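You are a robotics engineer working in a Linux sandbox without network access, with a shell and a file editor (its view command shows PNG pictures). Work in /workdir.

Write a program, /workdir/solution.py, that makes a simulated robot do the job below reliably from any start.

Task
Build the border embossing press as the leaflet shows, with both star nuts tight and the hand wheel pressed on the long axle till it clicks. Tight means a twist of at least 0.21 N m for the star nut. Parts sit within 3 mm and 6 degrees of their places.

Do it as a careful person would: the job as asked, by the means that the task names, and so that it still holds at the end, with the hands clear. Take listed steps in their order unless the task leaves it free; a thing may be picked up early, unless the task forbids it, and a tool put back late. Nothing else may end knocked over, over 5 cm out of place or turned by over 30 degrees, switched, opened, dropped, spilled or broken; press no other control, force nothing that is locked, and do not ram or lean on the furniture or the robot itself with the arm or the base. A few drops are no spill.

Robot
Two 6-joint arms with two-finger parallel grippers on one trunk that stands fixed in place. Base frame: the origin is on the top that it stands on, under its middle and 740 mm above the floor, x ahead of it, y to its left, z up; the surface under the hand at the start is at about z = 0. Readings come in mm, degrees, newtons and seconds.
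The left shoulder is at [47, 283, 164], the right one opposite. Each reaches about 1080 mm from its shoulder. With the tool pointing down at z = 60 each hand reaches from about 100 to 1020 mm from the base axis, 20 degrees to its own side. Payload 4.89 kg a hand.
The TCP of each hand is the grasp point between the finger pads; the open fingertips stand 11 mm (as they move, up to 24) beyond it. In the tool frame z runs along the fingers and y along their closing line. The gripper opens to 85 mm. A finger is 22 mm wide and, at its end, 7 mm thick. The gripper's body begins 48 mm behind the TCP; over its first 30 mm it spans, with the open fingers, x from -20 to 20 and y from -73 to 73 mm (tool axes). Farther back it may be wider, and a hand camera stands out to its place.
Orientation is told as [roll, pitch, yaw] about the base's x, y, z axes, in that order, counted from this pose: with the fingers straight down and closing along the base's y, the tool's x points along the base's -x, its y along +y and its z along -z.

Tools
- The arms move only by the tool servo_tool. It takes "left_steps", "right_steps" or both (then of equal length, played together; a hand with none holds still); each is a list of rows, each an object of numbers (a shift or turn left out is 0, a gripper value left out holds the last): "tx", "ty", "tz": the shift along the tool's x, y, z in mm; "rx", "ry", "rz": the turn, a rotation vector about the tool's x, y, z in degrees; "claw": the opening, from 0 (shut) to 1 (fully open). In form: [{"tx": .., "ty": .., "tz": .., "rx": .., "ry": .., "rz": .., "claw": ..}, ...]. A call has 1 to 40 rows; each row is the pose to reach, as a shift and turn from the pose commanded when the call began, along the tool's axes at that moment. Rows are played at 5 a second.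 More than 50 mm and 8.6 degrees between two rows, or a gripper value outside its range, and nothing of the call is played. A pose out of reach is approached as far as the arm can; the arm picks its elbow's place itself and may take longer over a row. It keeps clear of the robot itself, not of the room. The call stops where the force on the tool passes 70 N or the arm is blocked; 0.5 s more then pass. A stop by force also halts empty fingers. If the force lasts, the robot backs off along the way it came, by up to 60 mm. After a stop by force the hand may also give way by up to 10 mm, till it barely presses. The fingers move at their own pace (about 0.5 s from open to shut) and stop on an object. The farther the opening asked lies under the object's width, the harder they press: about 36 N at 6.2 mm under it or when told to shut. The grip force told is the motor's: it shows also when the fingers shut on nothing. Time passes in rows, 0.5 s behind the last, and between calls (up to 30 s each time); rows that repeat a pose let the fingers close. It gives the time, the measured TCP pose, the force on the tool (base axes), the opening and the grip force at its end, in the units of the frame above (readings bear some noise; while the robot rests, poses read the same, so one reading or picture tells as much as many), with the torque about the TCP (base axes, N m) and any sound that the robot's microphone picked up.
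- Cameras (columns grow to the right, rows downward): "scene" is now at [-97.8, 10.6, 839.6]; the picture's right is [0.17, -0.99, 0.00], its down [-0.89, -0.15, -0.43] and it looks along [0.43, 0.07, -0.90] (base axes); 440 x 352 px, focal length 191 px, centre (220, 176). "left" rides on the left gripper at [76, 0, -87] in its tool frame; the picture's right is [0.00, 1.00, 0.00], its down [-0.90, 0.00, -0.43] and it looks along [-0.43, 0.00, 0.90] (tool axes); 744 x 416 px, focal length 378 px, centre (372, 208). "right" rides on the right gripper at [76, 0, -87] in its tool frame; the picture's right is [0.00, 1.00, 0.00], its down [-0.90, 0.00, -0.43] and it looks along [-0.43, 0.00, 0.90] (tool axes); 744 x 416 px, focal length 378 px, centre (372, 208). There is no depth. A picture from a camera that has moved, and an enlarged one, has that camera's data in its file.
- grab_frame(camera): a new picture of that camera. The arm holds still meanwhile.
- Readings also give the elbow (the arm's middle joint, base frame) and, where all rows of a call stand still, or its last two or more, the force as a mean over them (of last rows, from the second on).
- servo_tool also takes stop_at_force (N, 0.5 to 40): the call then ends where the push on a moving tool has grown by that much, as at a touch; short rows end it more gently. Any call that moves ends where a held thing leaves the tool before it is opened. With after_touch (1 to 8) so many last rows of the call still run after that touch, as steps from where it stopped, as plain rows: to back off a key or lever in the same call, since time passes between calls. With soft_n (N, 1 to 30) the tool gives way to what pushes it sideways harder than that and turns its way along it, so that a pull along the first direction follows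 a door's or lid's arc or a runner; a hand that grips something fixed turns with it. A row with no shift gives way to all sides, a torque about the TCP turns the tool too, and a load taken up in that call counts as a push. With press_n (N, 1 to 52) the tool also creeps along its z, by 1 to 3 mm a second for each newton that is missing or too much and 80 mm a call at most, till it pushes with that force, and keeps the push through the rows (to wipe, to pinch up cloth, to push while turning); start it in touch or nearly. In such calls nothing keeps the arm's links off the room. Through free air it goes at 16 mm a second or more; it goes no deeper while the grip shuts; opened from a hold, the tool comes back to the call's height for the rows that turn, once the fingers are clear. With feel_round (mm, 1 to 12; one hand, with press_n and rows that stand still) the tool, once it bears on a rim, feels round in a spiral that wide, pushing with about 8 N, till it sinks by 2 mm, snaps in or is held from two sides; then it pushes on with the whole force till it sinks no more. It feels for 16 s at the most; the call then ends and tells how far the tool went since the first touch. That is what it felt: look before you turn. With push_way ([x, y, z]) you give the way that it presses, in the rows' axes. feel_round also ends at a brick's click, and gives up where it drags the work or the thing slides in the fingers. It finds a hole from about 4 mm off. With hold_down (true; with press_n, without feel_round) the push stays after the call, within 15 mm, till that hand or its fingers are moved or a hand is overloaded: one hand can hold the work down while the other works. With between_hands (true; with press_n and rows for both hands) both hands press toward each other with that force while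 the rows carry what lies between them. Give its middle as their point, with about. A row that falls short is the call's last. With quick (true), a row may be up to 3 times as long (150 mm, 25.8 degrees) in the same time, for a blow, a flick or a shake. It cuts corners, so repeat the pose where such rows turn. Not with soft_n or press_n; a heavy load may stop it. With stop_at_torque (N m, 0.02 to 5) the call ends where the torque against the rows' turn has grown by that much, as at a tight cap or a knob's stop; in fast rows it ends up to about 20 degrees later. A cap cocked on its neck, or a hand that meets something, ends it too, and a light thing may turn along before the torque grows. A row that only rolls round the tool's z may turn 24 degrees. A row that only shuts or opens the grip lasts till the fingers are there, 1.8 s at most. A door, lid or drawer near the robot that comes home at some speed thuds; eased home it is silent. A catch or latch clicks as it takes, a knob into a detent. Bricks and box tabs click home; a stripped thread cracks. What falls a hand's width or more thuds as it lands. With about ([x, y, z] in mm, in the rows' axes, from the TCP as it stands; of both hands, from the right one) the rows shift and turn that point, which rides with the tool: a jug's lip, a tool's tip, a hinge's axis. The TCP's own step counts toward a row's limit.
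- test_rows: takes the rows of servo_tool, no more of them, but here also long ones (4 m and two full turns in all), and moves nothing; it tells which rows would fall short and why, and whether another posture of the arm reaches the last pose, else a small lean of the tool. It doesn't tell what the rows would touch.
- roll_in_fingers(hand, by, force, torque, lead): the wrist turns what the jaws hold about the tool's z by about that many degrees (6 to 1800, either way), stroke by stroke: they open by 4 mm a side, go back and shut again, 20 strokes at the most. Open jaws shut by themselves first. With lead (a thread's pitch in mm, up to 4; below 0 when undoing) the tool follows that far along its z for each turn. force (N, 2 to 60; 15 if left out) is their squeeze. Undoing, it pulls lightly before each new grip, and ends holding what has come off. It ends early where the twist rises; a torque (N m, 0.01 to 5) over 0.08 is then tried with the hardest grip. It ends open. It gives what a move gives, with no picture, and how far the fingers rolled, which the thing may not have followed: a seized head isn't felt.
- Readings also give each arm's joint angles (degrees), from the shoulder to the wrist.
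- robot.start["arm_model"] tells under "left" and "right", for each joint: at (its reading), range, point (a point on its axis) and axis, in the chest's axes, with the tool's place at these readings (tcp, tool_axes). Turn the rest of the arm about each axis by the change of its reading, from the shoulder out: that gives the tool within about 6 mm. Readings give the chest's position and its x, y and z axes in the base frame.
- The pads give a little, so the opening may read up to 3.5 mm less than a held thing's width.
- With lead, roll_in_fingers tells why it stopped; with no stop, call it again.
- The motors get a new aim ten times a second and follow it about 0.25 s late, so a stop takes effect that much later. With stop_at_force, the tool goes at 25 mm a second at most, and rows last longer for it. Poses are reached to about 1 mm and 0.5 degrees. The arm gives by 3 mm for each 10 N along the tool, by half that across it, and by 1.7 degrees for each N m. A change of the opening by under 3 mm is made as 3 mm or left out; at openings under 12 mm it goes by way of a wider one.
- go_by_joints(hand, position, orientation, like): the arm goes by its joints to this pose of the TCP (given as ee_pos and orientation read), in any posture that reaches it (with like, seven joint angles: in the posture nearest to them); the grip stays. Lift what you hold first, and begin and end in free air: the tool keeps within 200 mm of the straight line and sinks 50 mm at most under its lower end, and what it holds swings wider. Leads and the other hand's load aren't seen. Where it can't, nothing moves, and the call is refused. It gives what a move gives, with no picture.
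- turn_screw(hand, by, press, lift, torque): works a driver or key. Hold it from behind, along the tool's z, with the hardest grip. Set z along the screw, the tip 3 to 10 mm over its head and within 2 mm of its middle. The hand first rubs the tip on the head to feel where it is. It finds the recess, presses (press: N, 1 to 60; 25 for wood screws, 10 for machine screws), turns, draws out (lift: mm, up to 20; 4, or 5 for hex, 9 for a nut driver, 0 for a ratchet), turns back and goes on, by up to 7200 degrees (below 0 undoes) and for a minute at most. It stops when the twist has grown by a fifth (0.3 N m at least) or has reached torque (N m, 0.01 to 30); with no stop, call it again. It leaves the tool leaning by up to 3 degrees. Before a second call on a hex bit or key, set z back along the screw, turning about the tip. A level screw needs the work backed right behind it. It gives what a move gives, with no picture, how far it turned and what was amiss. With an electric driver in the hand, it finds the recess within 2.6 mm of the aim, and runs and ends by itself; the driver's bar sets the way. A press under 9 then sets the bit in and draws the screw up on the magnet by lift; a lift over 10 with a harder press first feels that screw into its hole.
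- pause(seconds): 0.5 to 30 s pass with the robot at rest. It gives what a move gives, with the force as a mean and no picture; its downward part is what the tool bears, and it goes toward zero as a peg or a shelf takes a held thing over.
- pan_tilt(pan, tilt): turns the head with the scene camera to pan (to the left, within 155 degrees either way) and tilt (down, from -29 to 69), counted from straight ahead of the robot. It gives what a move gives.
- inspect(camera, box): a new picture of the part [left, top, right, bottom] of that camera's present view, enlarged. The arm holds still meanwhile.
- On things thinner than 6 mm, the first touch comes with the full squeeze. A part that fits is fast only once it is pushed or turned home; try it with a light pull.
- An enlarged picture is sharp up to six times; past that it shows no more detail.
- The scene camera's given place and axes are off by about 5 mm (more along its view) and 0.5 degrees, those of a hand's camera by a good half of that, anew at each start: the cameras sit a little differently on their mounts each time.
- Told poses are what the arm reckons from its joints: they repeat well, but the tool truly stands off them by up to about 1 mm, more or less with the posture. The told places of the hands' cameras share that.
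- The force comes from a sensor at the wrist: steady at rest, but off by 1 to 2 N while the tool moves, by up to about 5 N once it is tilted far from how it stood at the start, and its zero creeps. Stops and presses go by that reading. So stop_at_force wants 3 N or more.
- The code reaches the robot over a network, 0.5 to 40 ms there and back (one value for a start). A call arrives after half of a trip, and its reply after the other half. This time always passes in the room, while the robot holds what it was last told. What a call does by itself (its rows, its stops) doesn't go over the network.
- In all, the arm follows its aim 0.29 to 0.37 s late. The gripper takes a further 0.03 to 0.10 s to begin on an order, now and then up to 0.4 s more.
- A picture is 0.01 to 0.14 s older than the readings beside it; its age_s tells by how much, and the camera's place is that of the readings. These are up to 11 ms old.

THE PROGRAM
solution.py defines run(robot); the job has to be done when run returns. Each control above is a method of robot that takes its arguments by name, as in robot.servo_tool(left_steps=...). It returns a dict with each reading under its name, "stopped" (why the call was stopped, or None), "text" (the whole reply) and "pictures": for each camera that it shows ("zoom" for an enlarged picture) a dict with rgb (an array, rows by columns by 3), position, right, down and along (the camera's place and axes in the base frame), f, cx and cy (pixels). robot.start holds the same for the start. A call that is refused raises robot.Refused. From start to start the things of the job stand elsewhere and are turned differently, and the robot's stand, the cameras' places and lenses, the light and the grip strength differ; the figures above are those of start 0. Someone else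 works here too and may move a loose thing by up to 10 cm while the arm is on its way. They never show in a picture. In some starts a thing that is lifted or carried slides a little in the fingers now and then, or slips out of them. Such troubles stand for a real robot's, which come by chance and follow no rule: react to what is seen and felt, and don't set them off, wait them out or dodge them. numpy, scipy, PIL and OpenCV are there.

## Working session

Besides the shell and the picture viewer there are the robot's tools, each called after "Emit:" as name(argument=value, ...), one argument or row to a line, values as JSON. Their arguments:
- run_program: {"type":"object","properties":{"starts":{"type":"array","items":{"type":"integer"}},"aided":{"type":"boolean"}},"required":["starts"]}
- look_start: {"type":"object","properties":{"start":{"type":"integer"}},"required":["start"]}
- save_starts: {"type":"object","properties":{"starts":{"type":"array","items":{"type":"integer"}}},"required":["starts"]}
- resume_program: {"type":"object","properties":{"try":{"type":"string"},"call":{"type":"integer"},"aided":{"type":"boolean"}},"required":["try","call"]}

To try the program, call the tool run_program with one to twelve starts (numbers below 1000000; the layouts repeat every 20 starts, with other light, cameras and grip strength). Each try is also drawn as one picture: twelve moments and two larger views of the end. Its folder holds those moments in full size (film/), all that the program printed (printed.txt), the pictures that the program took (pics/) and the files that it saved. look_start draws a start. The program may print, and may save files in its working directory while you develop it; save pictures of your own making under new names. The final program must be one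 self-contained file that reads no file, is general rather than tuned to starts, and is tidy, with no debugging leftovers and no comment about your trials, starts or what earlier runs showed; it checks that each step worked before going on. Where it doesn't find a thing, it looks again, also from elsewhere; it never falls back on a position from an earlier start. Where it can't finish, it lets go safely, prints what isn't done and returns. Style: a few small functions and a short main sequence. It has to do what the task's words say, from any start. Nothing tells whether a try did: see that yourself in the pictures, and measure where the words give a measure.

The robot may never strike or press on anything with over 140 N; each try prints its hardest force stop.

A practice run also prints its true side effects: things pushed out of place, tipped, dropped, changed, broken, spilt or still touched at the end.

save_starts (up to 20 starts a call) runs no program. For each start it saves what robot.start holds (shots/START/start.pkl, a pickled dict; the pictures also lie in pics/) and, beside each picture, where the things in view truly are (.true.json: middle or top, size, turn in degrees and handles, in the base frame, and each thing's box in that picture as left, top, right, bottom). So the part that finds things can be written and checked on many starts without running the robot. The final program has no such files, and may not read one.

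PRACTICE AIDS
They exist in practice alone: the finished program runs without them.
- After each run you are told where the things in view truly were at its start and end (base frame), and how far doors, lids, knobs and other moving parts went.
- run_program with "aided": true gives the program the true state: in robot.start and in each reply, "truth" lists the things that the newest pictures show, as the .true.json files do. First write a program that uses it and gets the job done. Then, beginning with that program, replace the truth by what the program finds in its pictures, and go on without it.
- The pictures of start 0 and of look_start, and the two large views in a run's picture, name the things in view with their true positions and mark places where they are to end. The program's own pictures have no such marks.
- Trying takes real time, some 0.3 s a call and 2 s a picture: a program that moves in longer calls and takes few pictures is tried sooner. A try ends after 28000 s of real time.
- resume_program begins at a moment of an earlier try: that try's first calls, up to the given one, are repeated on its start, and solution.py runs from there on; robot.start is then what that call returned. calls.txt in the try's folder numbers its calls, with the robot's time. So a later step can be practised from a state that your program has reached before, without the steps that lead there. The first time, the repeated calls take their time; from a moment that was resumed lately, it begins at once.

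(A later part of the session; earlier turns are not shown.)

```bash
cd /workdir; cat src/60_plan.py src/70_shop.py
```

```text
# ---------------------------------------------------------------- planning grasps and routes

# hold is the tool's pose in the part's axes; tool is where the part is taken, goal where it is to go.
Grasp = collections.namedtuple("Grasp", "hold width cost")
Plan = collections.namedtuple("Plan", "arm grasp tool goal opening", defaults=[None, None])
APPROACH = 50


def apart(solid, place, obstacles, enough=12):
    """The least distance of a placed solid from the obstacles, up to enough."""
    corners, least = apply(place, solid.corners), enough
    low, high = corners.min(axis=0) - enough, corners.max(axis=0) + enough
    for other, where in obstacles:
        theirs = apply(where, other.corners)
        if np.all(theirs.min(axis=0) < high) and np.all(theirs.max(axis=0) > low):
            between = inv(where) @ place
            least = min(least, other.nearest(apply(between, solid.edges[0]), least),
                        solid.nearest(apply(inv(between), other.edges[0]), least))
    return least


def distance(solid, place, obstacles, enough=12):
    """The least distance of a placed solid from the table and the obstacles, up to enough."""
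    return min(apply(place, solid.corners)[:, 2].min(), apart(solid, place, obstacles, enough))


def lies_on(upper, lower):
    """Whether lifting one part would lift another."""
    def gap(height):
        return apart(lower.kind.solid, shifted(lower.pose, height * Z), [(upper.kind.solid, upper.pose)])

    return min(gap(height) for height in (5, 10, 20)) < min(gap(0), 0) - 1.5


def room(arm, tool, gap, obstacles, enough=12):
    """How far the hand and wrist keep from everything; negative where the arm can't take that pose."""
    _, _, wrist, _, slack = arm.posture(tool)
    if slack < 0:
        return slack
    least = min([wrist[:, 2].min()] + [solid.clearance(apply(inv(place), wrist)).min() for solid, place in obstacles
                                       if solid.radius > 100]) - 55
    return least if least < 0 else distance(hand_shape(round(gap)), tool, obstacles, min(least, enough))


def space_at(arm, tool, gap, obstacles, load):
    """How far the hand and its load, given as (solid, pose in the tool's axes), keep from everything."""
    hand = room(arm, tool, gap, obstacles)
    return min(hand, distance(load[0], tool @ load[1], obstacles)) if load and hand > 0 else hand


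def detours(arm, start, end):
    """Sorts of ways between two poses, the most direct first; each sort has its stops for rising heights."""
    def lifted(tool, height):
        return shifted(tool, max(0, height - tool[2, 3]) * Z)

    def outward(tool):
        away = (tool[:3, 3] - arm.foot) * (1, 1, 0)
        return shifted(tool, max(0, 330 - np.linalg.norm(away)) * unit(unit(away) + 0.3 * X))

    hub = pose((420, (start[1, 3] + end[1, 3]) / 2, 0), tool_axes(-Z, (arm.yaw(start) + arm.yaw(end)) / 2))
    for between, heights in itertools.product(([start, end], [outward(start), outward(end)], [start, hub, end],
                                               [outward(start), hub, outward(end)]),
                                              ((0, 80, 120, 170, 220), (290, 360))):
        yield [[start, between[0]] + [lifted(tool, height) for tool in between] + [between[-1], end] for height in heights]


def clear_ways(arm, start, end, space):
    """Lists of poses from start to end along which the space never gets tighter than it was, or than a margin."""
    def clear(legs, margin):
        best = space(start)
        for tool in (tool for leg in legs for tool in arm.line(*leg, 15)):
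            here = space(tool)
            if here < min(best, margin) - 1:
                return False
            best = max(best, here)
        return True

    seen = set()
    for margin, sort in itertools.product((12, 3), detours(arm, start, end)) if space(end) > 0 else ():
        for stops in sort:
            legs = [(a, b) for a, b in zip(stops, stops[1:]) if abs(difference(a, b)).max() > 0.01]
            if np.array(legs).tobytes() in seen:
                break
            if clear(legs, min(margin, space(end))):
                seen.add(np.array(legs).tobytes())
                yield [tool for leg in legs for tool in arm.line(*leg) + [leg[1]]] or [end]
                break


def route(arm, end, gap, obstacles, onward=()):
    """Poses that lead the hand and its load clear of everything to a pose, or None.

    The poses in onward have to be in reach from there.
    """
    load = arm.held and (arm.held.kind.solid, inv(arm.hold))
    ways = clear_ways(arm, arm.aim, end, lambda tool: space_at(arm, tool, gap, obstacles, load))
    return next((poses for poses in itertools.islice(ways, 4) if arm.reaches(poses + list(onward))), None)


@functools.cache
def contacts(kind, index):
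    """Points of the two faces that the pads touch in one of a part's grips."""
    line, middle, width = kind.grips[index]
    plane = np.mgrid[-34:34:0.7, -34:34:0.7].reshape(2, -1).T @ swing(Z, line).T[:2] + middle
    faces = [plane + side * (width / 2 - 0.5) * line for side in both(1)]
    return [face[kind.solid.clearance(face) < 0] for face in faces]


@functools.cache
def grasps(kind, index, lean):
    """Ways to take a part in one of its grips, with the tool turned by lean about the closing line."""
    line, middle, width = kind.grips[index]
    pointing = turn(lean * line) @ (X if abs(line[2]) > 0.5 else -Z)
    across, found = np.cross(line, pointing), []
    for depth, aside in itertools.product(range(-8, 13, 2), (0, -4, 4, -8, 8)):
        tip = middle + depth * pointing + aside * across
        covered = min(np.sum((abs((face - tip) @ across) < 10) & (abs((face - tip) @ pointing + 14) < 13))
                      for face in contacts(kind, index))
        found.append((covered, tip, 0.5 * abs(aside) - 0.2 * depth * (kind in THIN)))
    most, result = max(covered for covered, _, _ in found), []
    for (covered, tip, offset), side in itertools.product(found, both(1)):
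        hold = pose(tip - fingertip(width) * pointing, np.column_stack([side * across, side * line, pointing]))
        if covered > 0.3 * most:
            result.append(Grasp(hold, width, 20 * (1 - covered / most) + offset + 3 * index))
    return result


def cheapest(options, rate):
    """Yields options, given as (cost, option), by rising cost.

    rate(option) is called only as needed; it gives a further cost and the completed option, or None.
    """
    queue = [(cost, i, option, False) for i, (cost, option) in enumerate(options)]
    heapq.heapify(queue)
    while queue:
        cost, i, option, rated = heapq.heappop(queue)
        if rated:
            yield option
        elif rating := rate(option):
            heapq.heappush(queue, (cost + rating[0], i, rating[1], True))


def awkwardness(arm, tool):
    """A cost for a leaning tool, a cramped arm and a reach across to the other side."""
    posture = arm.posture(tool)
    return (angle(tool[:3, 2], -Z) ** 2 / 150 + abs(posture.twist) / 60 + max(0, 40 - posture.slack) / 4
            + max(0, 10 - posture.slack) + max(0, -arm.sign * tool[1, 3]) / 15)


def tightness(space):
    return 3 * max(0, 3.5 - space) ** 2


def backed(tool, by):
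    return shifted(tool, -by * tool[:3, 2])


def rate_pick(plan, kind, obstacles, clutter):
    """The cost of how closely the hand passes things as it takes a part, and the plan with its opening."""
    arm, (hold, width, _), aloft = plan.arm, plan.grasp, pose(500 * Z)
    shut = min(room(arm, shifted(plan.tool, up * Z), width, obstacles, 4) for up in (0, APPROACH))
    if shut > 1 and distance(hand_shape(round(width + 5)), aloft @ hold, [(kind.solid, aloft)]) > 1.5:
        for spare in (16, 9):
            space = min(room(arm, backed(plan.tool, by), width + spare, obstacles, shut) for by in (0, 15, APPROACH))
            if space > 1:
                brushing = max(0, 5 - distance(hand_shape(round(width + spare)), shifted(plan.tool, 5 * Z), clutter, 5))
                return tightness(space) + (16 - spare) / 2 + 2 * brushing, plan._replace(opening=width + spare)
    return None


def room_to_release(arm, tool, width, obstacles):
    return min(room(arm, backed(tool, by), width + spare, obstacles, 4) for by, spare in ((0, 0), (0, 8), (30, 8)))


def picks(arms, thing, indices, leans):
    """All the ways of both arms to take a part that aren't far out of the question, as (cost, plan)."""
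    kind = thing.kind
    for alike, index, lean in itertools.product(kind.alike, indices, leans):
        place = thing.pose @ alike
        for grasp in grasps(kind, index, lean):
            tool = place @ grasp.hold
            if tool[2, 2] < -0.4 and abs(tool[2, 1]) < 0.6:
                failures = sum(abs(tool[:3, 1] @ old[:3, 1]) > 0.9 and tool[:3, 2] @ old[:3, 2] > 0.98
                               and np.linalg.norm(tool[:3, 3] - old[:3, 3]) < 30 for old in thing.tried)
                yield from ((grasp.cost + 12 * failures, Plan(arm, grasp, tool)) for arm in arms)


def fitting_plans(arms, bench, thing, seat):
    """Plans that take a part from where it lies straight to its seat, the best first."""
    kind, obstacles = thing.kind, bench.obstacles(thing)
    goals = [bench.frame @ pose(seat.middle, spin) for spin in (turns(Z, 8) if kind is NUT else [np.eye(3)])]

    def rate(plan):
        arm, (hold, width, _) = plan.arm, plan.grasp
        goal = min(goals, key=lambda goal: awkwardness(arm, goal @ hold))
        pick = rate_pick(plan._replace(goal=goal), kind, obstacles, bench.clutter)
        if pick and (space := room_to_release(arm, goal @ hold, width, obstacles)) > 1:
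            return pick[0] + tightness(space) + awkwardness(arm, plan.tool) + awkwardness(arm, goal @ hold), pick[1]
        return None

    return cheapest([(cost + rough_cost(plan), plan) for cost, plan in picks(arms, thing, [0], seat.leans)
                     if kind is not NUT or abs(plan.grasp.hold[1, 3]) < 1], rate)


def rough_cost(plan):
    return (angle(plan.tool[:3, 2], -Z) ** 2 + angle(plan.grasp.hold[:3, 2], -Z) ** 2) / 150


def righting_cost(arm, place, obstacles):
    """How awkward it is to come at a part from its top, where it lies on its side."""
    if abs(place[2, 2]) > 0.5:
        return 0
    pointing = -unit(place[:3, 2] + Z)
    line = unit(np.cross(pointing, Z))
    tool = backed(pose(place[:3, 3], np.column_stack([np.cross(line, pointing), line, pointing])), 40)
    return awkwardness(arm, tool) + 50 * (room(arm, tool, 50, obstacles, 1) < 0)


def resting_place(arm, bench, kind, grasp, up, obstacles):
    """A pose on a free part of the board where this grasp can set a part down with that side up, or None."""
    level = swing(up, Z)
    height = BOARD_TOP - (kind.solid.corners @ level.T)[:, 2].min()
    goals = [pose((*spot, height), turn(yaw * Z) @ level) for spot in bench.free_spots(arm, kind)
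             for yaw in range(0, 360, 30)]
    goals.sort(key=lambda goal: awkwardness(arm, goal @ grasp.hold) + righting_cost(arm, goal, obstacles))
    return next((goal for goal in goals[:16] if room_to_release(arm, goal @ grasp.hold, grasp.width, obstacles) > 1.5),
                None)


def staging_plans(arms, bench, thing):
    """Plans that set a part down in the open: first those that leave it more upright, then those that don't."""
    kind, obstacles = thing.kind, bench.obstacles(thing)
    tipped = min(angle((thing.pose @ alike)[:3, 2], Z) for alike in kind.alike)
    ups = [alike[:3, :3] @ up for up in resting_ups(kind) for alike in kind.alike if up[2] < 0.99]

    def rate(option):
        plan, up = option
        pick = rate_pick(plan, kind, obstacles, bench.clutter)
        if pick and (goal := resting_place(plan.arm, bench, kind, plan.grasp, up, obstacles)) is not None:
            space = room_to_release(plan.arm, goal @ plan.grasp.hold, plan.grasp.width, obstacles)
            return pick[0] + tightness(space) + awkwardness(plan.arm, plan.tool), pick[1]._replace(goal=goal)
        return None

    takes = list(picks(arms, thing, range(len(kind.grips)), range(0, 360, 15)))
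    for group in ([Z] + [up for up in ups if angle(up, Z) < tipped - 45],
                  [up for up in ups if abs(angle(up, Z) - tipped) <= 45]):
        yield from cheapest([(cost + (angle(plan.tool[:3, 2], -Z) ** 2 + lean ** 2) / 150 + angle(up, Z), (plan, up))
                             for cost, plan in takes for up in group
                             if (lean := angle(plan.grasp.hold[:3, 2], -up)) < 65], rate)


def pushes(arms, thing, by, obstacles):
    """The arms and tool poses from which shut fingers can push a part along by that shift."""
    solid, way = thing.kind.solid, unit(by)
    low = np.r_[thing.pose[:2, 3], apply(thing.pose, solid.corners)[:, 2].min() + 3.5]
    tools = [backed(pose(low, tool_axes(pointing, np.degrees(np.arctan2(way[1], way[0])) + yaw)), fingertip(0))
             for pointing in (-Z, *unit(circle(0.3, -Z, sides=4))) for yaw in range(0, 360, 90)]
    for arm, tool in sorted(itertools.product(arms, tools), key=lambda option: awkwardness(*option)):
        while apart(hand_shape(0), tool, [(solid, thing.pose)]) < 4:
            tool = shifted(tool, -3 * way)
        if all(room(arm, shifted(tool, step), 0, obstacles) > 1.5 for step in np.linspace(0 * by, by, 10)):
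            yield arm, tool, by


def pushing_plans(arms, bench, thing):
    """Ways to push a part out into the open, as (arm, tool, shift); those that free it best first."""
    solid, obstacles, place = thing.kind.solid, bench.obstacles(thing), shifted(thing.pose, 3 * Z)
    now = apart(solid, place, obstacles[1:], 40)
    gains = [(apart(solid, shifted(place, by), obstacles[1:], 40) - length / 20, by)
             for length in (40, 90, 150) for by in circle(length, sides=36)]
    for gain, by in sorted(gains, key=lambda option: -option[0]):
        if gain > now and all(apart(solid, shifted(place, step), obstacles) > min(now, 0) - 1
                              for step in np.linspace(0 * by, by, 10)):
            yield from itertools.islice(pushes(arms, thing, by, obstacles), 2)


# ---------------------------------------------------------------- getting about and looking

class Workshop:
    """Both arms at the bench."""

    def __init__(self, robot):
        self.arms = [Arm(robot, "left"), Arm(robot, "right")]
        self.bench = None

    def other(self, arm):
        return self.arms[arm is self.arms[0]]

    def nearer(self, point):
        return min(self.arms, key=lambda arm: np.linalg.norm(arm.foot - point))

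    def obstacles(self, arm):
        """What one arm has to keep clear of."""
        return self.other(arm).bulk() + (self.bench.obstacles(arm.held) if self.bench else [])

    def try_going(self, arm, tool, gap=None, onward=()):
        """Takes the hand and what it holds to a pose by a clear route; tells whether it got there."""
        poses = route(arm, tool, max(arm.gap, gap or 0), self.obstacles(arm), onward)
        if poses:
            arm.travel(poses, gap)
        return bool(poses) and arm.settle(tool, slack=2)

    def go(self, arm, tool):
        if not self.try_going(arm, tool):
            raise Trouble(f"the {arm.side} hand has no clear way to {tool[:3, 3].round()}")

    def go_to_any(self, arm, tools):
        """Takes an empty hand to the first of the poses that has plenty of room; tells whether there is one."""
        obstacles = self.obstacles(arm)
        return any(room(arm, tool, FULL_GAP, obstacles, 25) >= 25 and self.try_going(arm, tool, FULL_GAP)
                   for tool in tools)

    def park(self, arm):
        rests = [pose((x, arm.sign * y, z), TOOL_DOWN) for x, y, z in ((400, 500, 340), (380, 440, 400))]
        if all(abs(difference(arm.pose, rest)).max() > 10 for rest in rests) and not self.go_to_any(arm, rests):
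            raise Trouble(f"the {arm.side} hand can't get out of the way")

    def overview(self, points, height=440, yaw=0):
        """Wide views from above of the points, each by the nearer arm."""
        views = []
        for arm in self.arms:
            for point in (np.array(point, float) for point in points if self.nearer(point) is arm):
                self.park(self.other(arm))
                if self.go_to_any(arm, [looking(point, height, slant, yaw + more)
                                        for slant in (0, 15) for more in (0, 90 * arm.sign, -90 * arm.sign)]):
                    views.append(arm.view())
                    views[-1].arm = arm
        return views

    def close_views(self, middle, half, but=None, count=2, distance=290):
        """Enlarged views of a point, from different sides."""
        points, blinds, views = middle + circle(half / 4, sides=6), self.bench.solids(but) + self.bench.fixed, []
        for arm in (self.nearer(middle), self.other(self.nearer(middle))):
            tools = [(awkwardness(arm, tool) + abs(slant - 30) / 5 + 20 * hidden(points, eye_of(tool), blinds).mean(), tool)
                     for slant, yaw in itertools.product((25, 40, 10), range(-150, 181, 30))
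                     for tool in [looking(middle, distance, slant, yaw)]]
            while len(views) < count:
                self.park(self.other(arm))
                if not self.go_to_any(arm, [tool for _, tool in sorted(tools, key=lambda option: option[0]) if all(
                        angle(eye_of(tool) - middle, view.eye - middle) > 38 for view in views)]):
                    break
                views.append(arm.view(middle, half))
        return views

    def find_bench(self):
        """Finds the board, the leaflet and the frame in wide views, and returns those."""
        views = []
        for x, ys, yaw in ((370, (420, 170), 0), (300, (300, 60), 0), (430, (360, 110), 20)):
            views += self.overview([(x, side * y, 0) for side in both(1) for y in ys], 470, yaw)
            for arm in {view.arm for view in views}:
                arm.blue[:] = board_colour([view for view in views if view.arm is arm])
            try:
                self.bench = Bench(views, self.arms)
                return views
            except Trouble as trouble:
                print(f"Looking again: {trouble}.")
        raise Trouble("the board with the frame and the leaflet wasn't found")

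    def calibrate(self):
        """Finds how each hand's camera sits on its mount, and the frame's exact pose."""
        middle, frames = self.bench.frame[:3, 3] + 50 * Z, []
        for arm in self.arms:
            self.park(self.other(arm))
            views = [arm.view(middle, 110) for slant, yaw in ((35, 75), (0, 0), (40, 0), (35, -75))
                     if self.go_to_any(arm, [looking(middle, 330, slant, yaw * part) for part in (1, 0.7)])]
            if len(views) < 2:
                raise Trouble(f"the {arm.side} hand can't look at the frame")
            arm.mount[:], frame = calibrate(views, self.bench.frame)
            frames.append(frame)
            note("mount", arm.side, len(views), difference(np.eye(4), arm.mount), "frame", difference(np.eye(4), frame))
        self.bench.frame = nudged(frames[0], difference(*frames) / 2)

    def survey(self):
        views = self.find_bench()
        self.calibrate()
        self.bench.lay_out(views)
        views += self.overview(self.board_points(), 400)
        self.collect(views, self.bench.frame[:3, 3], 120)
        self.bench.find_clutter(views)
        self.find_missing()

    def board_points(self, spread=1.0):
        return apply(self.bench.board, [(spread * 75 * (-1) ** i - 20, spread * y, 0)
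                                        for i, y in enumerate(np.linspace(-330, 330, 6))])

    def collect(self, views, near, margin):
        """Adds the missing parts that wide views show; doubtful ones, from a point outward, after a closer look."""
        bench = self.bench
        dump(views)
        bench.forget_gone(views)
        sightings = bench.sightings(views, margin)
        while sum(bench.adopt(sighting.match, 0.66) for sighting in sightings) and bench.missing():
            sightings = bench.sightings(views, margin)
        sightings.sort(key=lambda sighting: np.linalg.norm(sighting.middle - near) - 300 * sighting.match.quality)
        for middle, kinds, _ in sightings[:8]:
            self.look_into(middle, kinds)
        for kind in bench.missing():
            for middle in itertools.islice(bench.heaps(views, kind), 3):
                self.look_into(middle, [kind])

    def look_into(self, middle, kinds):
        """Looks closely at a place where one of these kinds may lie, if it is still missing."""
        if kinds := [kind for kind in kinds if kind in self.bench.missing()]:
            views = self.close_views(middle, max(kind.solid.radius for kind in kinds) + 35)
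            match = self.bench.identify(views, kinds, middle)
            note("doubt", middle, [k.name for k in kinds], match.quality)
            self.bench.adopt(match, 0.58)

    def search_table(self, near, points, height, yaw, margin):
        self.collect(self.overview(points, height, yaw), near, margin)

    def press_views(self):
        return self.close_views(self.bench.frame[:3, 3] + 50 * Z, 130, count=4, distance=330)

    def search_press(self):
        bench, views = self.bench, self.press_views()
        dump(views)
        for kind in bench.missing():
            for middle in itertools.islice(bench.heaps(views, kind), 6):
                if kind in bench.missing():
                    bench.adopt(bench.identify(bench.clear_views(views, middle, 12), [kind], middle), 0.58)

    def find_missing(self, near=None):
        """Looks for parts that aren't accounted for: around a point, then ever more widely."""
        focus = self.bench.frame[:3, 3] if near is None else near
        searches = [functools.partial(self.search_table, focus, self.board_points(), 440, 25, 200), self.search_press,
                    functools.partial(self.search_table, focus, self.board_points(1.6), 470, -25, 500)]
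        if near is not None:
            around = functools.partial(self.search_table, near, near * (1, 1, 0) + circle(70, sides=3), 400, 0, 300)
            on_press = self.bench.near_press(near, 130)
            searches = [searches.pop(1), around, *searches] if on_press else [around, *searches]
        for one in searches:
            if self.bench.missing():
                note("missing", [k.name for k in self.bench.missing()])
                one()

    def examine(self, thing):
        """Looks closely at a loose part, updates its pose and its neighbours', and returns the views."""
        bench = self.bench
        views = self.close_views(thing.pose[:3, 3], thing.kind.solid.radius + 35, thing)
        for one in bench.neighbours(thing, 30) + [thing]:
            shown = [view for view in views if view.shows(one.pose[:3, 3], 30)]
            match = bench.identify(shown, [one.kind], one.pose[:3, 3], one) if len(shown) == len(views) else NO_MATCH
            note("examined", one.kind.name, len(shown), match.quality, match.quality and difference(one.pose, match.pose)[:3])
            if match.quality > 0.55:
                one.pose = match.pose
        keep(views, [(thing.kind.solid, thing.pose)], bench.solids(thing))
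        if match.quality <= 0.55:
            self.lose(thing, thing.pose[:3, 3])
            raise Trouble(f"the {thing.kind.name} was not where it had been")
        return views

    def lose(self, thing, near):
        self.bench.things.remove(thing)
        self.find_missing(near)
```

```bash
cd /workdir; cat src/80_build.py; cat dev/dbg.py
```

```text
# ---------------------------------------------------------------- building

class Seat(NamedTuple):
    """A part's place in the press and how it gets there, in the frame's axes."""
    kind: Kind
    middle: np.ndarray
    depth: float                             # over how many mm it is guided
    run_up: float                            # from how far before that it is brought in
    leans: tuple = (0, -15, 15, -30, 30)     # how the tool may lean
    way: np.ndarray = -Z                     # the way it goes in
    short: float = 0                         # how far before its place it has to be screwed or pressed
    drift: np.ndarray = 0 * Z                # the side of its guides that it should keep to


PITCH, THREAD = 1.25, 7.8      # of the studs, and how far a nut is screwed down
SNUG, TIGHT = 0.35, 0.45       # N m on the nuts
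SIDES = [(side * (STUD[1] + 0.3) * Y, side * Y) for side in (1, -1)]
SEATS = [*(Seat(BRASS, side + 38 * Z, 72, 20) for side, _ in SIDES),
         Seat(RUBBER, 45.4 * Z + 0.3 * Y, 8, 82, (0,)),
         *(Seat(WHITE, side + 61 * Z, 56, 20, drift=outward) for side, outward in SIDES),
         Seat(PATTERN, 75.6 * Z + 0.3 * Y, 8, 52, (0,)),
         *(Seat(BLACK, side + 89 * Z, 26, 20, drift=outward) for side, outward in SIDES),
         *(Seat(TRAY, x * X + 42.9 * Z, 9.5, 12) for x in (50.2, -50.2)),
         Seat(PLATE, 106.5 * Z, 20, 12, (0,)),
         *(Seat(NUT, stud + 118.5 * Z, 12, 12, (0,), short=THREAD) for stud in (STUD, -STUD)),
         Seat(WHEEL, 45.4 * Z - 77 * Y, 16, 12, (30, 45, 60), way=Y, short=1.3)]


class Builder(Workshop):
    """Takes the parts and builds them in."""

    upset = False  # whether the last step was broken off

    def seat_pose(self, seat):
        return self.bench.frame @ pose(seat.middle)

    def take(self, plans, thing, views):
        """Grips a part by the first plan that is in reach, and returns that plan."""
        for plan in itertools.islice(plans, 30):
            self.park(self.other(plan.arm))
            thing.tried.append(plan.tool)
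            if self.try_going(plan.arm, backed(plan.tool, APPROACH), plan.opening + 10, [plan.tool]):
                self.close_on(plan, thing, self.aim_at(plan, thing, views))
                return plan
            thing.tried.pop()
        return None

    def aim_at(self, plan, thing, views):
        """The tool pose for the grasp, by a last look from just over the part if it is in sight from there."""
        kind, others, planned = thing.kind, self.bench.solids(thing), plan.tool @ inv(plan.grasp.hold)
        view = plan.arm.view(planned[:3, 3], kind.solid.radius + 12)
        if view.sees(apply(planned, kind.solid.inside), others).mean() < 0.15:
            return plan.tool
        place = refine([view] + views, kind.solid, planned, others, (3, 2, 1.3, 0.8, 0.8))
        match = best_of(settled([view], kind, start, others, 2 * np.eye(6))
                        for start in (place, recentred(view, kind.solid, place, 6)))
        note("hover", plan.arm.side, plan.grasp.width, plan.grasp.hold[:3, 3], turn_vector(plan.tool[:3, :3] @ TOOL_DOWN).round(), plan.opening, difference(planned, match.pose), match.quality)
        keep([view], [(kind.solid, match.pose)], others)
        if match.quality < 0.5:
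            raise Trouble(f"the {kind.name} has moved")
        thing.pose = kind.spun_like(match.pose, planned) if kind in ROLLERS else match.pose
        return thing.pose @ plan.grasp.hold

    def close_on(self, plan, thing, tool):
        arm = plan.arm
        arm.play([backed(tool, APPROACH)] * 2, plan.opening)
        arm.move(tool, step=5, stop_at_force=10)
        note("down", difference(tool, arm.pose), arm.force, arm.stopped)
        arrived = np.linalg.norm(difference(tool, arm.pose)[:3]) < 3.5
        if arrived:
            arm.grip(plan.grasp.width - 2)
            arm.grip(0)
        note("shut", arm.gap, arm.force)
        if not arrived or abs(arm.gap + 1.5 - plan.grasp.width) > 4:
            arm.grip(plan.opening)
            arm.move(backed(tool, APPROACH), step=10)
            raise Trouble(f"the fingers missed the {thing.kind.name}")
        arm.held, arm.hold, arm.width = thing, inv(thing.pose) @ arm.pose, arm.gap

    def lift(self, arm):
        name, start = arm.held.kind.name, arm.aim
        if not arm.shift(APPROACH * Z, 5, stop_at_force=25):
            arm.move(start, step=5, stop_at_force=40)
            self.release(arm)
            raise Trouble(f"the {name} doesn't come free")

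    def release(self, arm):
        thing = arm.held
        thing.pose, arm.held = arm.part_pose(), None
        arm.grip(arm.gap + 9)
        arm.play([backed(arm.aim, by) for by in (5, 20, 50, 80)])

    def resting_places(self, arm):
        """Poses in which the held part could be laid on a free part of the board; last, where it came from."""
        kind, obstacles = arm.held.kind, self.obstacles(arm)
        ups = [alike[:3, :3] @ up for up in resting_ups(kind) for alike in kind.alike]
        for up in sorted(ups, key=lambda up: angle(up, Z) + 2 * angle(up, -arm.hold[:3, 2]))[:4]:
            if (goal := resting_place(arm, self.bench, kind, Grasp(arm.hold, arm.gap, 0), up, obstacles)) is not None:
                yield goal
        yield arm.held.pose

    def put_down(self, arm, wanted=()):
        """Takes the held part over the first resting place in reach, lowers it till it touches, and lets go."""
        for goal in itertools.chain(wanted, self.resting_places(arm)):
            if self.try_going(arm, shifted(goal, 30 * Z) @ arm.hold):
                break
        arm.shift(-(apply(arm.part_pose(), arm.held.kind.solid.corners)[:, 2].min() + 10) * Z, 4, stop_at_force=4)
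        note("set down", difference(goal, arm.part_pose()), arm.force)
        self.release(arm)

    def relay(self, thing, views):
        """Lays a part down afresh, in the open and more upright; tells whether it could be taken."""
        plan = self.take(staging_plans(self.arms, self.bench, thing), thing, views)
        if plan:
            self.lift(plan.arm)
            self.put_down(plan.arm, [plan.goal])
        return bool(plan)

    def push_out(self, thing):
        """Pushes a part that can't be gripped out into the open; tells whether there was a way to."""
        for arm, tool, by in itertools.islice(pushing_plans(self.arms, self.bench, thing), 10):
            self.park(self.other(arm))
            if self.try_going(arm, shifted(tool, APPROACH * Z), 0, [tool, shifted(tool, by)]):
                if arm.move(tool, step=5, stop_at_force=6):
                    arm.shift(by, 5, stop_at_force=8)
                    thing.pose = shifted(thing.pose, difference(tool, arm.pose)[:3] - 4 * unit(by))
                note("pushed", arm.side, by, difference(tool, arm.pose), arm.force, arm.stopped)
                arm.play([shifted(arm.aim, height * Z - 4 * unit(by)) for height in (0, 15, APPROACH)])
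                return True
        return False

    def choose(self, seat):
        if seat.kind in self.bench.missing():
            self.find_missing()
        if not self.bench.loose(seat.kind):
            raise Trouble(f"no {seat.kind.name} is to be seen")
        return min(self.bench.loose(seat.kind), key=lambda thing: 150 * len(thing.tried)
                   + np.linalg.norm(difference(thing.pose, self.seat_pose(seat))[:3]))

    def fetch(self, seat):
        """Grips a part so that it can go into the seat, and returns the plan; None if it sits there already."""
        for _ in range(6):
            thing = self.choose(seat)
            views = self.examine(thing)
            if (thing.fast or not seat.short) and self.check(thing, seat):
                return None
            neighbours = self.bench.neighbours(thing, 30)
            on_top = [other for other in neighbours if lies_on(other, thing)]
            if any(self.relay(other, self.examine(other)) for other in on_top):
                continue
            if plan := self.take(fitting_plans(self.arms, self.bench, thing, seat), thing, views):
                return plan
            if not (self.relay(thing, views) or any(self.relay(other, self.examine(other)) for other in neighbours)
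                    or self.push_out(thing)):
                thing.tried.append(thing.pose)
                break
        raise Trouble(f"the {seat.kind.name} can't be taken as it lies")

    def watch(self, arm, place):
        """Brings the free hand's camera to where it sees the held part across the other camera's line of sight."""
        helper, tool, middle, options = self.other(arm), place @ arm.hold, place[:3, 3], []
        points = apply(place, 1.02 * arm.held.kind.solid.edges[0][::9])
        blinds = self.bench.solids(arm.held) + [(hand_shape(round(arm.gap)), tool)]
        for slant, yaw in itertools.product((60, 45), range(-150, 151, 15)):
            look = looking(middle, 320, slant, yaw)
            options.append((awkwardness(helper, look) + (60 - slant) / 2 + 8 * helper.sign * np.sin(np.radians(yaw))
                            + 20 * max(0, unit(eye_of(look) - middle) @ unit(eye_of(tool) - middle) - 0.3)
                            + 30 * hidden(points, eye_of(look), blinds).mean(), look))
        self.go_to_any(helper, [look for _, look in sorted(options, key=lambda option: option[0])[:20]])

    def sight(self, arm, thing, guess):
        """Where a part near the press is, seen by both hands' cameras with the frame as their common reference."""
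        kind, others = thing.kind, self.bench.solids(thing)
        views = [one.view(guess[:3, 3], max(60, kind.solid.radius)) for one in (arm, self.other(arm))]
        views[1].hand.append((hand_shape(round(arm.gap)), arm.pose))
        for view in views:
            self.bench.align(view, others[1:] + [(kind.solid, guess)])
        match = track(views, kind, guess, arm.pose[:3, :3], others)
        note("  part", difference(guess, match.pose), [agreement([v], kind.solid, match.pose, others) for v in views])
        keep(views, [(FRAME, self.bench.frame), (kind.solid, match.pose)], others)
        return match

    def measure(self, arm):
        """Finds out how the part sits in the fingers."""
        arm.feel()
        match = self.sight(arm, arm.held, arm.part_pose())
        if match.quality < 0.4:
            raise Trouble(f"the {match.kind.name} isn't seen between the fingers as it should be")
        arm.hold = inv(match.pose) @ arm.pose

    def line_up(self, arm, goal, way):
        """Moves the held part to a pose, checking by sight."""
        kind = arm.held.kind
        for _ in range(4):
            goal = kind.spun_like(goal, arm.part_pose())
            nose = (kind.solid.corners @ goal[:3, :3].T @ way).max() * (way @ goal[:3, :3])
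            error = difference(arm.part_pose(), goal)
            moved = abs(error).max() < 4 or arm.move(goal @ arm.hold, step=10, stop_at_force=8)
            if not (moved and arm.settle(goal @ arm.hold, apply(inv(arm.hold), nose))):
                return False
            note("  error", error, difference(arm.part_pose(), goal))
            if abs(error).max() < 1.5:
                break
            self.measure(arm)
        return True

    def slide_in(self, arm, goal, way, drift):
        """Slides the held part to its goal, feeling for the way where it hangs; tells whether it is there."""
        def left():
            return difference(arm.part_pose(), goal)[:3] @ way

        def sinks(aside=0):
            arm.shift((left() + 3) * way + aside, 5, stop_at_force=6)
            note("in", aside, difference(goal, arm.part_pose()), arm.force)
            return left() < 1.3

        if sinks(drift):
            return True
        self.measure(arm)
        push = {"press_n": 8, "push_way": (way @ arm.aim[:3, :3]).tolist()}
        if left() >= 1.3:
            arm.play([arm.aim] * 2, feel_round=2.5, **push)
        if sinks():
            return True
        for aside in sorted(circle(1.8, axis=way, sides=4), key=lambda aside: -aside @ drift):
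            middle = shifted(arm.aim, difference(arm.part_pose(), goal)[:3] - left() * way)
            arm.play([shifted(middle, -aside)] * 2, **push)
            arm.play([shifted(middle, by - 3 * way) for by in (-aside, aside)])
            if sinks():
                return True
        return False

    def insert(self, arm, goal, seat):
        """Carries the held part to its seat and slides it in: a nut up to its thread, the wheel up to its catch."""
        way, drift = (self.bench.frame[:3, :3] @ vector for vector in (seat.way, seat.drift))
        entry = shifted(goal, -(seat.depth + 5) * way)
        outside = shifted(entry, -seat.run_up * way)
        self.go(arm, outside @ arm.hold)
        self.watch(arm, entry)
        for _ in range(2):
            self.measure(arm)
            final = seat.kind.spun_like(goal, arm.part_pose()) @ arm.hold
            if room_to_release(arm, final, arm.gap + 0.5, self.bench.obstacles(arm.held)) < -1.2:
                raise Trouble(f"the {seat.kind.name} has shifted in the fingers")
            if self.line_up(arm, entry, way) and self.slide_in(arm, shifted(goal, -seat.short * way), way, drift):
                return
            arm.shift(difference(arm.part_pose(), outside)[:3] @ way * way, 5, stop_at_force=30)
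        raise Trouble(f"the {seat.kind.name} doesn't go into its place")

    def screw_down(self, arm, goal):
        """Runs the nut down its stud till the twist is reached, setting the hand upright now and then."""
        upright = pose(goal[:3, 3], swing(arm.pose[:3, 2], -Z) @ arm.pose[:3, :3])
        upright = shifted(upright, arm.hold[2, 3] * Z + (1, 1, 0) * (arm.part_pose() - goal)[:3, 3])
        turns_left, snug = min(THREAD, (arm.part_pose() - goal)[2, 3] + 0.8) / PITCH, False
        while not snug and turns_left > -4:
            turns_left -= max(0.5, arm.roll(720, force=15, torque=SNUG, lead=PITCH) / 360)
            snug = "torque" in (arm.stopped or "")
            note("rolled", turns_left, difference(upright, arm.pose), arm.stopped)
            arm.move(shifted(upright, max(0, PITCH * turns_left) * Z), stop_at_force=15)
        if snug and turns_left > 2:
            arm.roll(-360 * (THREAD / PITCH - turns_left + 1), force=30, lead=-PITCH)
            self.lift(arm)
            raise Trouble("the star nut has jammed on its stud")
        for _ in range(3 if snug else 0):
            arm.roll(40, force=15, torque=TIGHT, lead=PITCH)
            arm.move(upright, stop_at_force=15)
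        self.release(arm)
        if not snug:
            raise Trouble("the star nut doesn't take hold on its stud")

    def press_on(self, arm, way):
        """Pushes the wheel on, harder and harder, till it clicks, or else tries it with a light pull; then lets go."""
        def clicked():
            return "snap" in arm.sounds or "click" in arm.sounds

        rest = arm.force
        for _ in range(12):
            if not clicked() and (rest - arm.force) @ way < 45:
                arm.shift(2 * way)
                note("press", arm.force, arm.sounds)
        for _ in range(12):
            if (rest - arm.force) @ way > 4:
                arm.shift(-1.2 * way)
        if not clicked() and arm.shift(-35 * way, 3, stop_at_force=10):
            raise Trouble("the hand wheel doesn't click")
        self.release(arm)

    def check(self, thing, seat):
        """Counts a part as built in if it is seen in its seat; tells whether it is."""
        places = [thing.kind.spun_like(self.seat_pose(seat) @ alike, thing.pose) for alike in thing.kind.alike]
        error = min((difference(place, thing.pose) for place in places), key=np.linalg.norm)
        seated = np.linalg.norm(error[:3]) < 2.2 and np.linalg.norm(error[3:]) < 4.5
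        if seated:
            thing.seat, thing.tried = seat, []
        note("check", thing.kind.name, error, seated) if abs(error).max() < 30 else None
        return seated

    def review(self):
        """Looks the press over; a part that is plainly not in its seat any more counts as loose again."""
        bench, views = self.bench, self.press_views()
        dump(views)
        bench.follow_frame(views)
        for view in views:
            bench.align(view, bench.solids()[1:])
        for thing in bench.built_in():
            solid, others = thing.kind.solid, bench.solids(thing)
            share, length = agreement(views, solid, refine(views, solid, thing.pose, others, (1.3, 0.8, 0.8)), others)
            note("review", thing.kind.name, share, length / solid.radius / len(views)) if length > 2 * solid.radius * len(views) else None
            if length > 3 * solid.radius * len(views) and share < 0.45:
                thing.seat = None

    def open_seats(self):
        filled = [thing.seat for thing in self.bench.things] if self.bench else []
        return [seat for seat in SEATS if not any(seat is one for one in filled)]

    def is_started(self, thing, seat):
        """Whether a nut is on its stud already, or the wheel on its axle."""
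        place, way = inv(self.seat_pose(seat)) @ thing.pose, seat.way
        return (seat.short and np.linalg.norm(np.cross(place[:3, 3], way)) < 3
                and -2 < -place[:3, 3] @ way < seat.short + 2 and angle(place[:3, :3] @ way, way) < 10)

    def install(self, seat):
        plan = self.fetch(seat)
        if plan is None:
            return
        arm, thing = plan.arm, plan.arm.held
        arm.sounds = ""
        if self.is_started(thing, seat):
            self.watch(arm, thing.pose)
        else:
            self.lift(arm)
            self.insert(arm, plan.goal, seat)
        if seat.kind is NUT:
            self.screw_down(arm, plan.goal)
        elif seat.kind is WHEEL:
            self.press_on(arm, self.bench.frame[:3, :3] @ seat.way)
        else:
            self.release(arm)
        thing.fast = bool(seat.short)
        thing.pose = self.sight(arm, thing, seat.kind.spun_like(plan.goal, thing.pose)).pose
        if not self.check(thing, seat):
            self.examine(thing)
            if not self.check(thing, seat):
                thing.fast = False
                raise Trouble(f"the {seat.kind.name} doesn't sit right")

    def free_hands(self):
        """Puts away what the hands hold; returns where a part has fallen out of them, if one has."""
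        for arm in self.arms:
            if arm.held and arm.gap >= EMPTY:
                self.park(self.other(arm))
                self.put_down(arm)
            elif arm.held:
                self.bench.things.remove(arm.held)
                near, arm.held = arm.part_pose()[:3, 3], None
                arm.shift(max(0, 200 - arm.pose[2, 3]) * Z, 5, stop_at_force=15)
                return near
        return None

    def recover(self):
        """Sets things in order after a step that went wrong."""
        at_press = any(self.bench.near_press(arm.pose[:3, 3], 200) for arm in self.arms)
        fallen = self.free_hands()
        if fallen is not None:
            self.find_missing(fallen)
        if at_press:
            self.review()

    def next_step(self):
        """Builds the next part in, and looks the press over after the last one."""
        if self.upset:
            self.recover()
        self.upset = True
        for seat in self.open_seats()[:1]:
            self.install(seat)
        save(self, len(SEATS) - len(self.open_seats()))  # dev
        if not self.open_seats():
            self.review()
        self.upset = False


def attempt(action, refusal, tries):
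    """Carries out an action, if need be several times; tells whether it succeeded."""
    for _ in range(tries):
        try:
            action()
            return True
        except (Trouble, refusal) as trouble:
            print(f"Hitch: {trouble}.")
    return False


def run(robot):
    robot = Counted(robot)  # dev
    builder = Builder(robot)
    resume(builder)  # dev
    if builder.bench or attempt(builder.survey, robot.Refused, 2):
        for _ in range(2 * len(SEATS)):
            if not builder.open_seats() or not attempt(builder.next_step, robot.Refused, 12):
                break
        attempt(builder.free_hands, robot.Refused, 3)
    for arm in (arm for arm in builder.arms if not arm.held):
        attempt(functools.partial(builder.park, arm), robot.Refused, 2)
    to_do = ", ".join(seat.kind.name for seat in builder.open_seats())
    print(f"Not done: {to_do}." if to_do else "The press is built.")


import pickle, time, os
_CALLS=[0]; _T0=time.time()
def note(*a):
    def f(x):
        if isinstance(x,np.ndarray): return np.round(x,1).tolist()
        if isinstance(x,(float,np.floating)): return round(float(x),2)
        if isinstance(x,(tuple,list)): return [f(y) for y in x]
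        return x
    with open('log.txt','a') as o: print(f'[{_CALLS[0]}]',*[f(x) for x in a],file=o,flush=True)
_print=print
def print(*a,**k):
    if 'file' not in k: note('PRINT',*a)
    _print(*a,**k)
def keep(views,things,others=()):
    ims=[]
    for view in views:
        im=cv2.resize(view.rgb[:,:,::-1].copy(),(744,416)); k=744/view.size[0]
        for s,p in things:
            for u,v in view.project(visible_edges(view,s,p,[o for o in list(others)+things if o[0] is not s])[0]): cv2.circle(im,(int(((u+.5)*k-.5)*16),int(((v+.5)*k-.5)*16)),10,(0,255,0),-1,cv2.LINE_AA,4)
        ims.append(im[::-1,::-1])
    if ims: cv2.imwrite(f'k{_CALLS[0]:03d}.jpg',np.hstack(ims),[1,80])
_B=[None]
def state(w):
    b=w.bench
    return dict(calls=_CALLS[0],arms=[dict(mount=a.mount,blue=a.blue,hold=a.hold,foot=a.foot,held=a.held and b.things.index(a.held)) for a in w.arms],
        board=b.board,bare=np.packbits(b.bare),frame=b.frame,leaflet=b.fixed[-1][1],borders=[p for _,p in b.borders],clutter=[(s.corners,p) for s,p in b.clutter],things=[(t.kind.name,t.pose,bool(t.seat)) for t in b.things])
def dump(views):
    pickle.dump(dict(state=state(_B[0]),views=[dict(told=v.told,mount=v.mount,focal=v.focal,centre=v.centre,png=cv2.imencode('.png',v.rgb)[1],blue=v.blue,tool=v.hand[0][1]) for v in views]),open(f'views_{_CALLS[0]}.pkl','wb'))
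class Counted:
    def __init__(s,r): 
        s.r=r; s.start=dict(r.start); s.Refused=r.Refused
        if len(s.start.get('pictures',{}))<3: s.start['pictures']=pickle.load(open('/workdir/shots/0/start.pkl','rb'))['pictures']
    def __getattr__(s,n):
        def call(**k):
            _CALLS[0]+=1; r=getattr(s.r,n)(**k)
            extra=[l for l in r['text'].split('\n') if not l.startswith(('clock','left_','right_','chest','head ','left joints','right joints','hardest press','stops so far')) and 'changed by as much' not in l and 'every row is in' not in l]
            if extra and n not in ('inspect','grab_frame'): note('  #',n,' / '.join(extra)[:130 if n=='test_rows' else 400])
            return r
        return call
def save(w,name):
    pickle.dump(state(w),open(f'state_{name}.pkl','wb')); note('SAVED',name,'real %.0f cpu %.0f'%(time.time()-_T0,time.process_time()))
def bench_of(st):
    b=Bench.__new__(Bench); K={k.name:k for k in NEEDED}
    b.bare=np.unpackbits(st['bare'])[:GRID[...,0].size].reshape(GRID.shape[:2])>0
    b.board,b.frame=st['board'],st['frame']; b.feet=[(ARM_FOOT,pose(a['foot'])) for a in st['arms']]; b.fixed=b.feet+[(leaflet_shape(424),st['leaflet'])]; b.things=[]; b.clutter=[(Solid([c],step=8),p) for c,p in st.get('clutter',[])]; b.borders=[(BORDER,p) for p in st['borders']]
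    for n,p,i in st['things']: b.things.append(Thing(K[n],p)); b.things[-1].seat=min((s for s in SEATS if s.kind is K[n]),key=lambda s:np.linalg.norm(apply(b.frame,s.middle)-p[:3,3])) if i else None
    return b
def restore(w,path):
    st=pickle.load(open(path,'rb')); st=st.get('state',st); _CALLS[0]=st['calls']; b=w.bench=bench_of(st)
    for t in b.things: t.fast=bool(t.seat and t.seat.short)
    for a,d in zip(w.arms,st['arms']): a.mount,a.blue,a.hold=d['mount'],d['blue'],d['hold']; a.held=None if d['held'] is None else b.things[d['held']]
RESUME=None
def resume(w):
    _B[0]=w
    if RESUME: restore(w,RESUME)
_choose=Builder.choose; _FUT=[0]
def choose(self,seat):
    if _FUT[0]>=2: raise Trouble('given up')
    try: r=_choose(self,seat)
    except Trouble: _FUT[0]+=1; raise
    _FUT[0]=0; return r
Builder.choose=choose
```

```bash
cd /workdir; cat dev/mock.py; cat dev/ed.py; cat dev/lg.sh; X='zzzz' dev/lg.sh runs/039_start106 470 520 | head -60; ls runs/039_start106 | grep -v '^k' | head -60
```

```text
import sys,glob,pickle,time,os
os.makedirs('/tmp/mock',exist_ok=True); os.chdir('/tmp/mock')
for f in sorted(glob.glob('/workdir/src/*.py'))+['/workdir/dev/dbg.py']: exec(compile(open(f).read(),f,'exec'))
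print=_print
def note(*a): _print(*[np.round(x,2).tolist() if isinstance(x,np.ndarray) else round(float(x),2) if isinstance(x,(float,np.floating)) else x for x in a])
np.set_printoptions(precision=1,suppress=True,linewidth=170)
class Mock:
    class Refused(Exception): pass
    def __init__(s): s.start=pickle.load(open('/workdir/shots/0/start.pkl','rb'))
    def test_rows(s,**k): return {'text':''}
def shop(path):
    w=Builder(Mock()); restore(w,glob.glob('/workdir/runs/'+path)[0]); _B[0]=w
    for a in w.arms: a.pose=a.aim=pose((400,a.sign*500,340),TOOL_DOWN)
    return w
def load_views(path):
    d=pickle.load(open(glob.glob('/workdir/runs/'+path)[0],'rb')); vs=[]
    for v in d['views']:
        t=v['told']; pic=dict(right=t[:3,0],down=t[:3,1],along=t[:3,2],position=t[:3,3],f=v['focal'],cx=v['centre'][0]+.5,cy=v['centre'][1]+.5,rgb=cv2.imdecode(v['png'],1))
        vs.append(View(pic,v['mount'],[(finger_shape(85),v['tool'])],v['blue']))
    return bench_of(d['state']),vs
def draw(view,things,others=(),col=(0,255,0),im=None):
    if im is None: im=view.rgb[:,:,::-1].copy()
    for s,p in things:
        for u,v in view.project(visible_edges(view,s,p,others)[0]): cv2.circle(im,(int(u*16),int(v*16)),10,col,-1,cv2.LINE_AA,4)
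    return im
def grid(ims,cols,out='/workdir/view/a.png',scale=1):
    ims=list(ims)+[ims[0]*0]*(-len(ims)%cols); M=np.vstack([np.hstack(ims[i:i+cols]) for i in range(0,len(ims),cols)])
    cv2.imwrite(out,cv2.resize(M,None,fx=scale,fy=scale,interpolation=cv2.INTER_AREA))
def desc(t): return f'{t[:3,3].round()} point {t[:3,2].round(2).tolist()} y {t[:3,1].round(2).tolist()}'
import json
def pic_views(run,calls,st):
    """views of the pictures taken at these call numbers"""
    d=glob.glob('/workdir/runs/'+run)[0]; fs=sorted(glob.glob(d+'/pics/*.json'),key=lambda f:int(os.path.basename(f).split('_')[0]))
    fs=[f for f in fs if not os.path.basename(f).startswith('000') and 'true' not in f]
    cs=[int(l.split()[0]) for l in open(d+'/calls.txt') if l.split()[-1] in('inspect','grab_frame')]
    out=[]
    for c,f in zip(cs[-len(fs):],fs):
        if c in calls:
            p=json.load(open(f)); p['rgb']=cv2.imread(f[:-4]+'png')[:,:,::-1].copy(); out.append(p)
    return out
def as_view(p,arm,gap=85):
    v=View(p,arm.mount,[],arm.blue); v.hand=[(finger_shape(gap),v.told@inv(CAMERA))]; return v
import glob
def _p(path): return path if '/' in path else glob.glob('/workdir/src/'+path+'*')[0]
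def sub(path, old, new, count=1):
    path=_p(path); s=open(path).read(); assert old in s, (path, old); open(path,'w').write(s.replace(old,new,count))
def between(path, start, end, new):
    path=_p(path); s=open(path).read(); a=s.index(start); b=s.index(end,a+1) if end else len(s); open(path,'w').write(s[:a]+new+s[b:])
#!/bin/bash
# lg.sh run [from [to]]: the log without the routine lines
f=$(ls -d /workdir/runs/$1*/ | head -1)log.txt
awk -v a=${2:-0} -v b=${3:-99999} '{n=substr($1,2)+0; if(n>=a&&n<=b) print}' $f | grep -vE "${X:-  frame |  part |  error }" | sed -E 's/; the commanded pose.*//; s/, / /g; s/\.0\b//g; s/# test_rows (left|right).*\(row [0-9]+: ([^;]*).*/# test \1 \2/' | cut -c1-${W:-190} | uniq -c -f1 | sed -E 's/^ +1 //; s/^ +([0-9]+) /\1x /'
calls.txt
film
film.png
log.txt
pics
printed.txt
solution.py
state_1.pkl
state_2.pkl
state_3.pkl
state_4.pkl
state_5.pkl
state_6.pkl
state_7.pkl
views_119.pkl
views_128.pkl
views_145.pkl
views_178.pkl
views_354.pkl
views_366.pkl
views_475.pkl
views_66.pklls: cannot access '/workdir/runs/runs/039_start106*/': No such file or directory
awk: fatal: cannot open file `log.txt' for reading: No such file or directory
```

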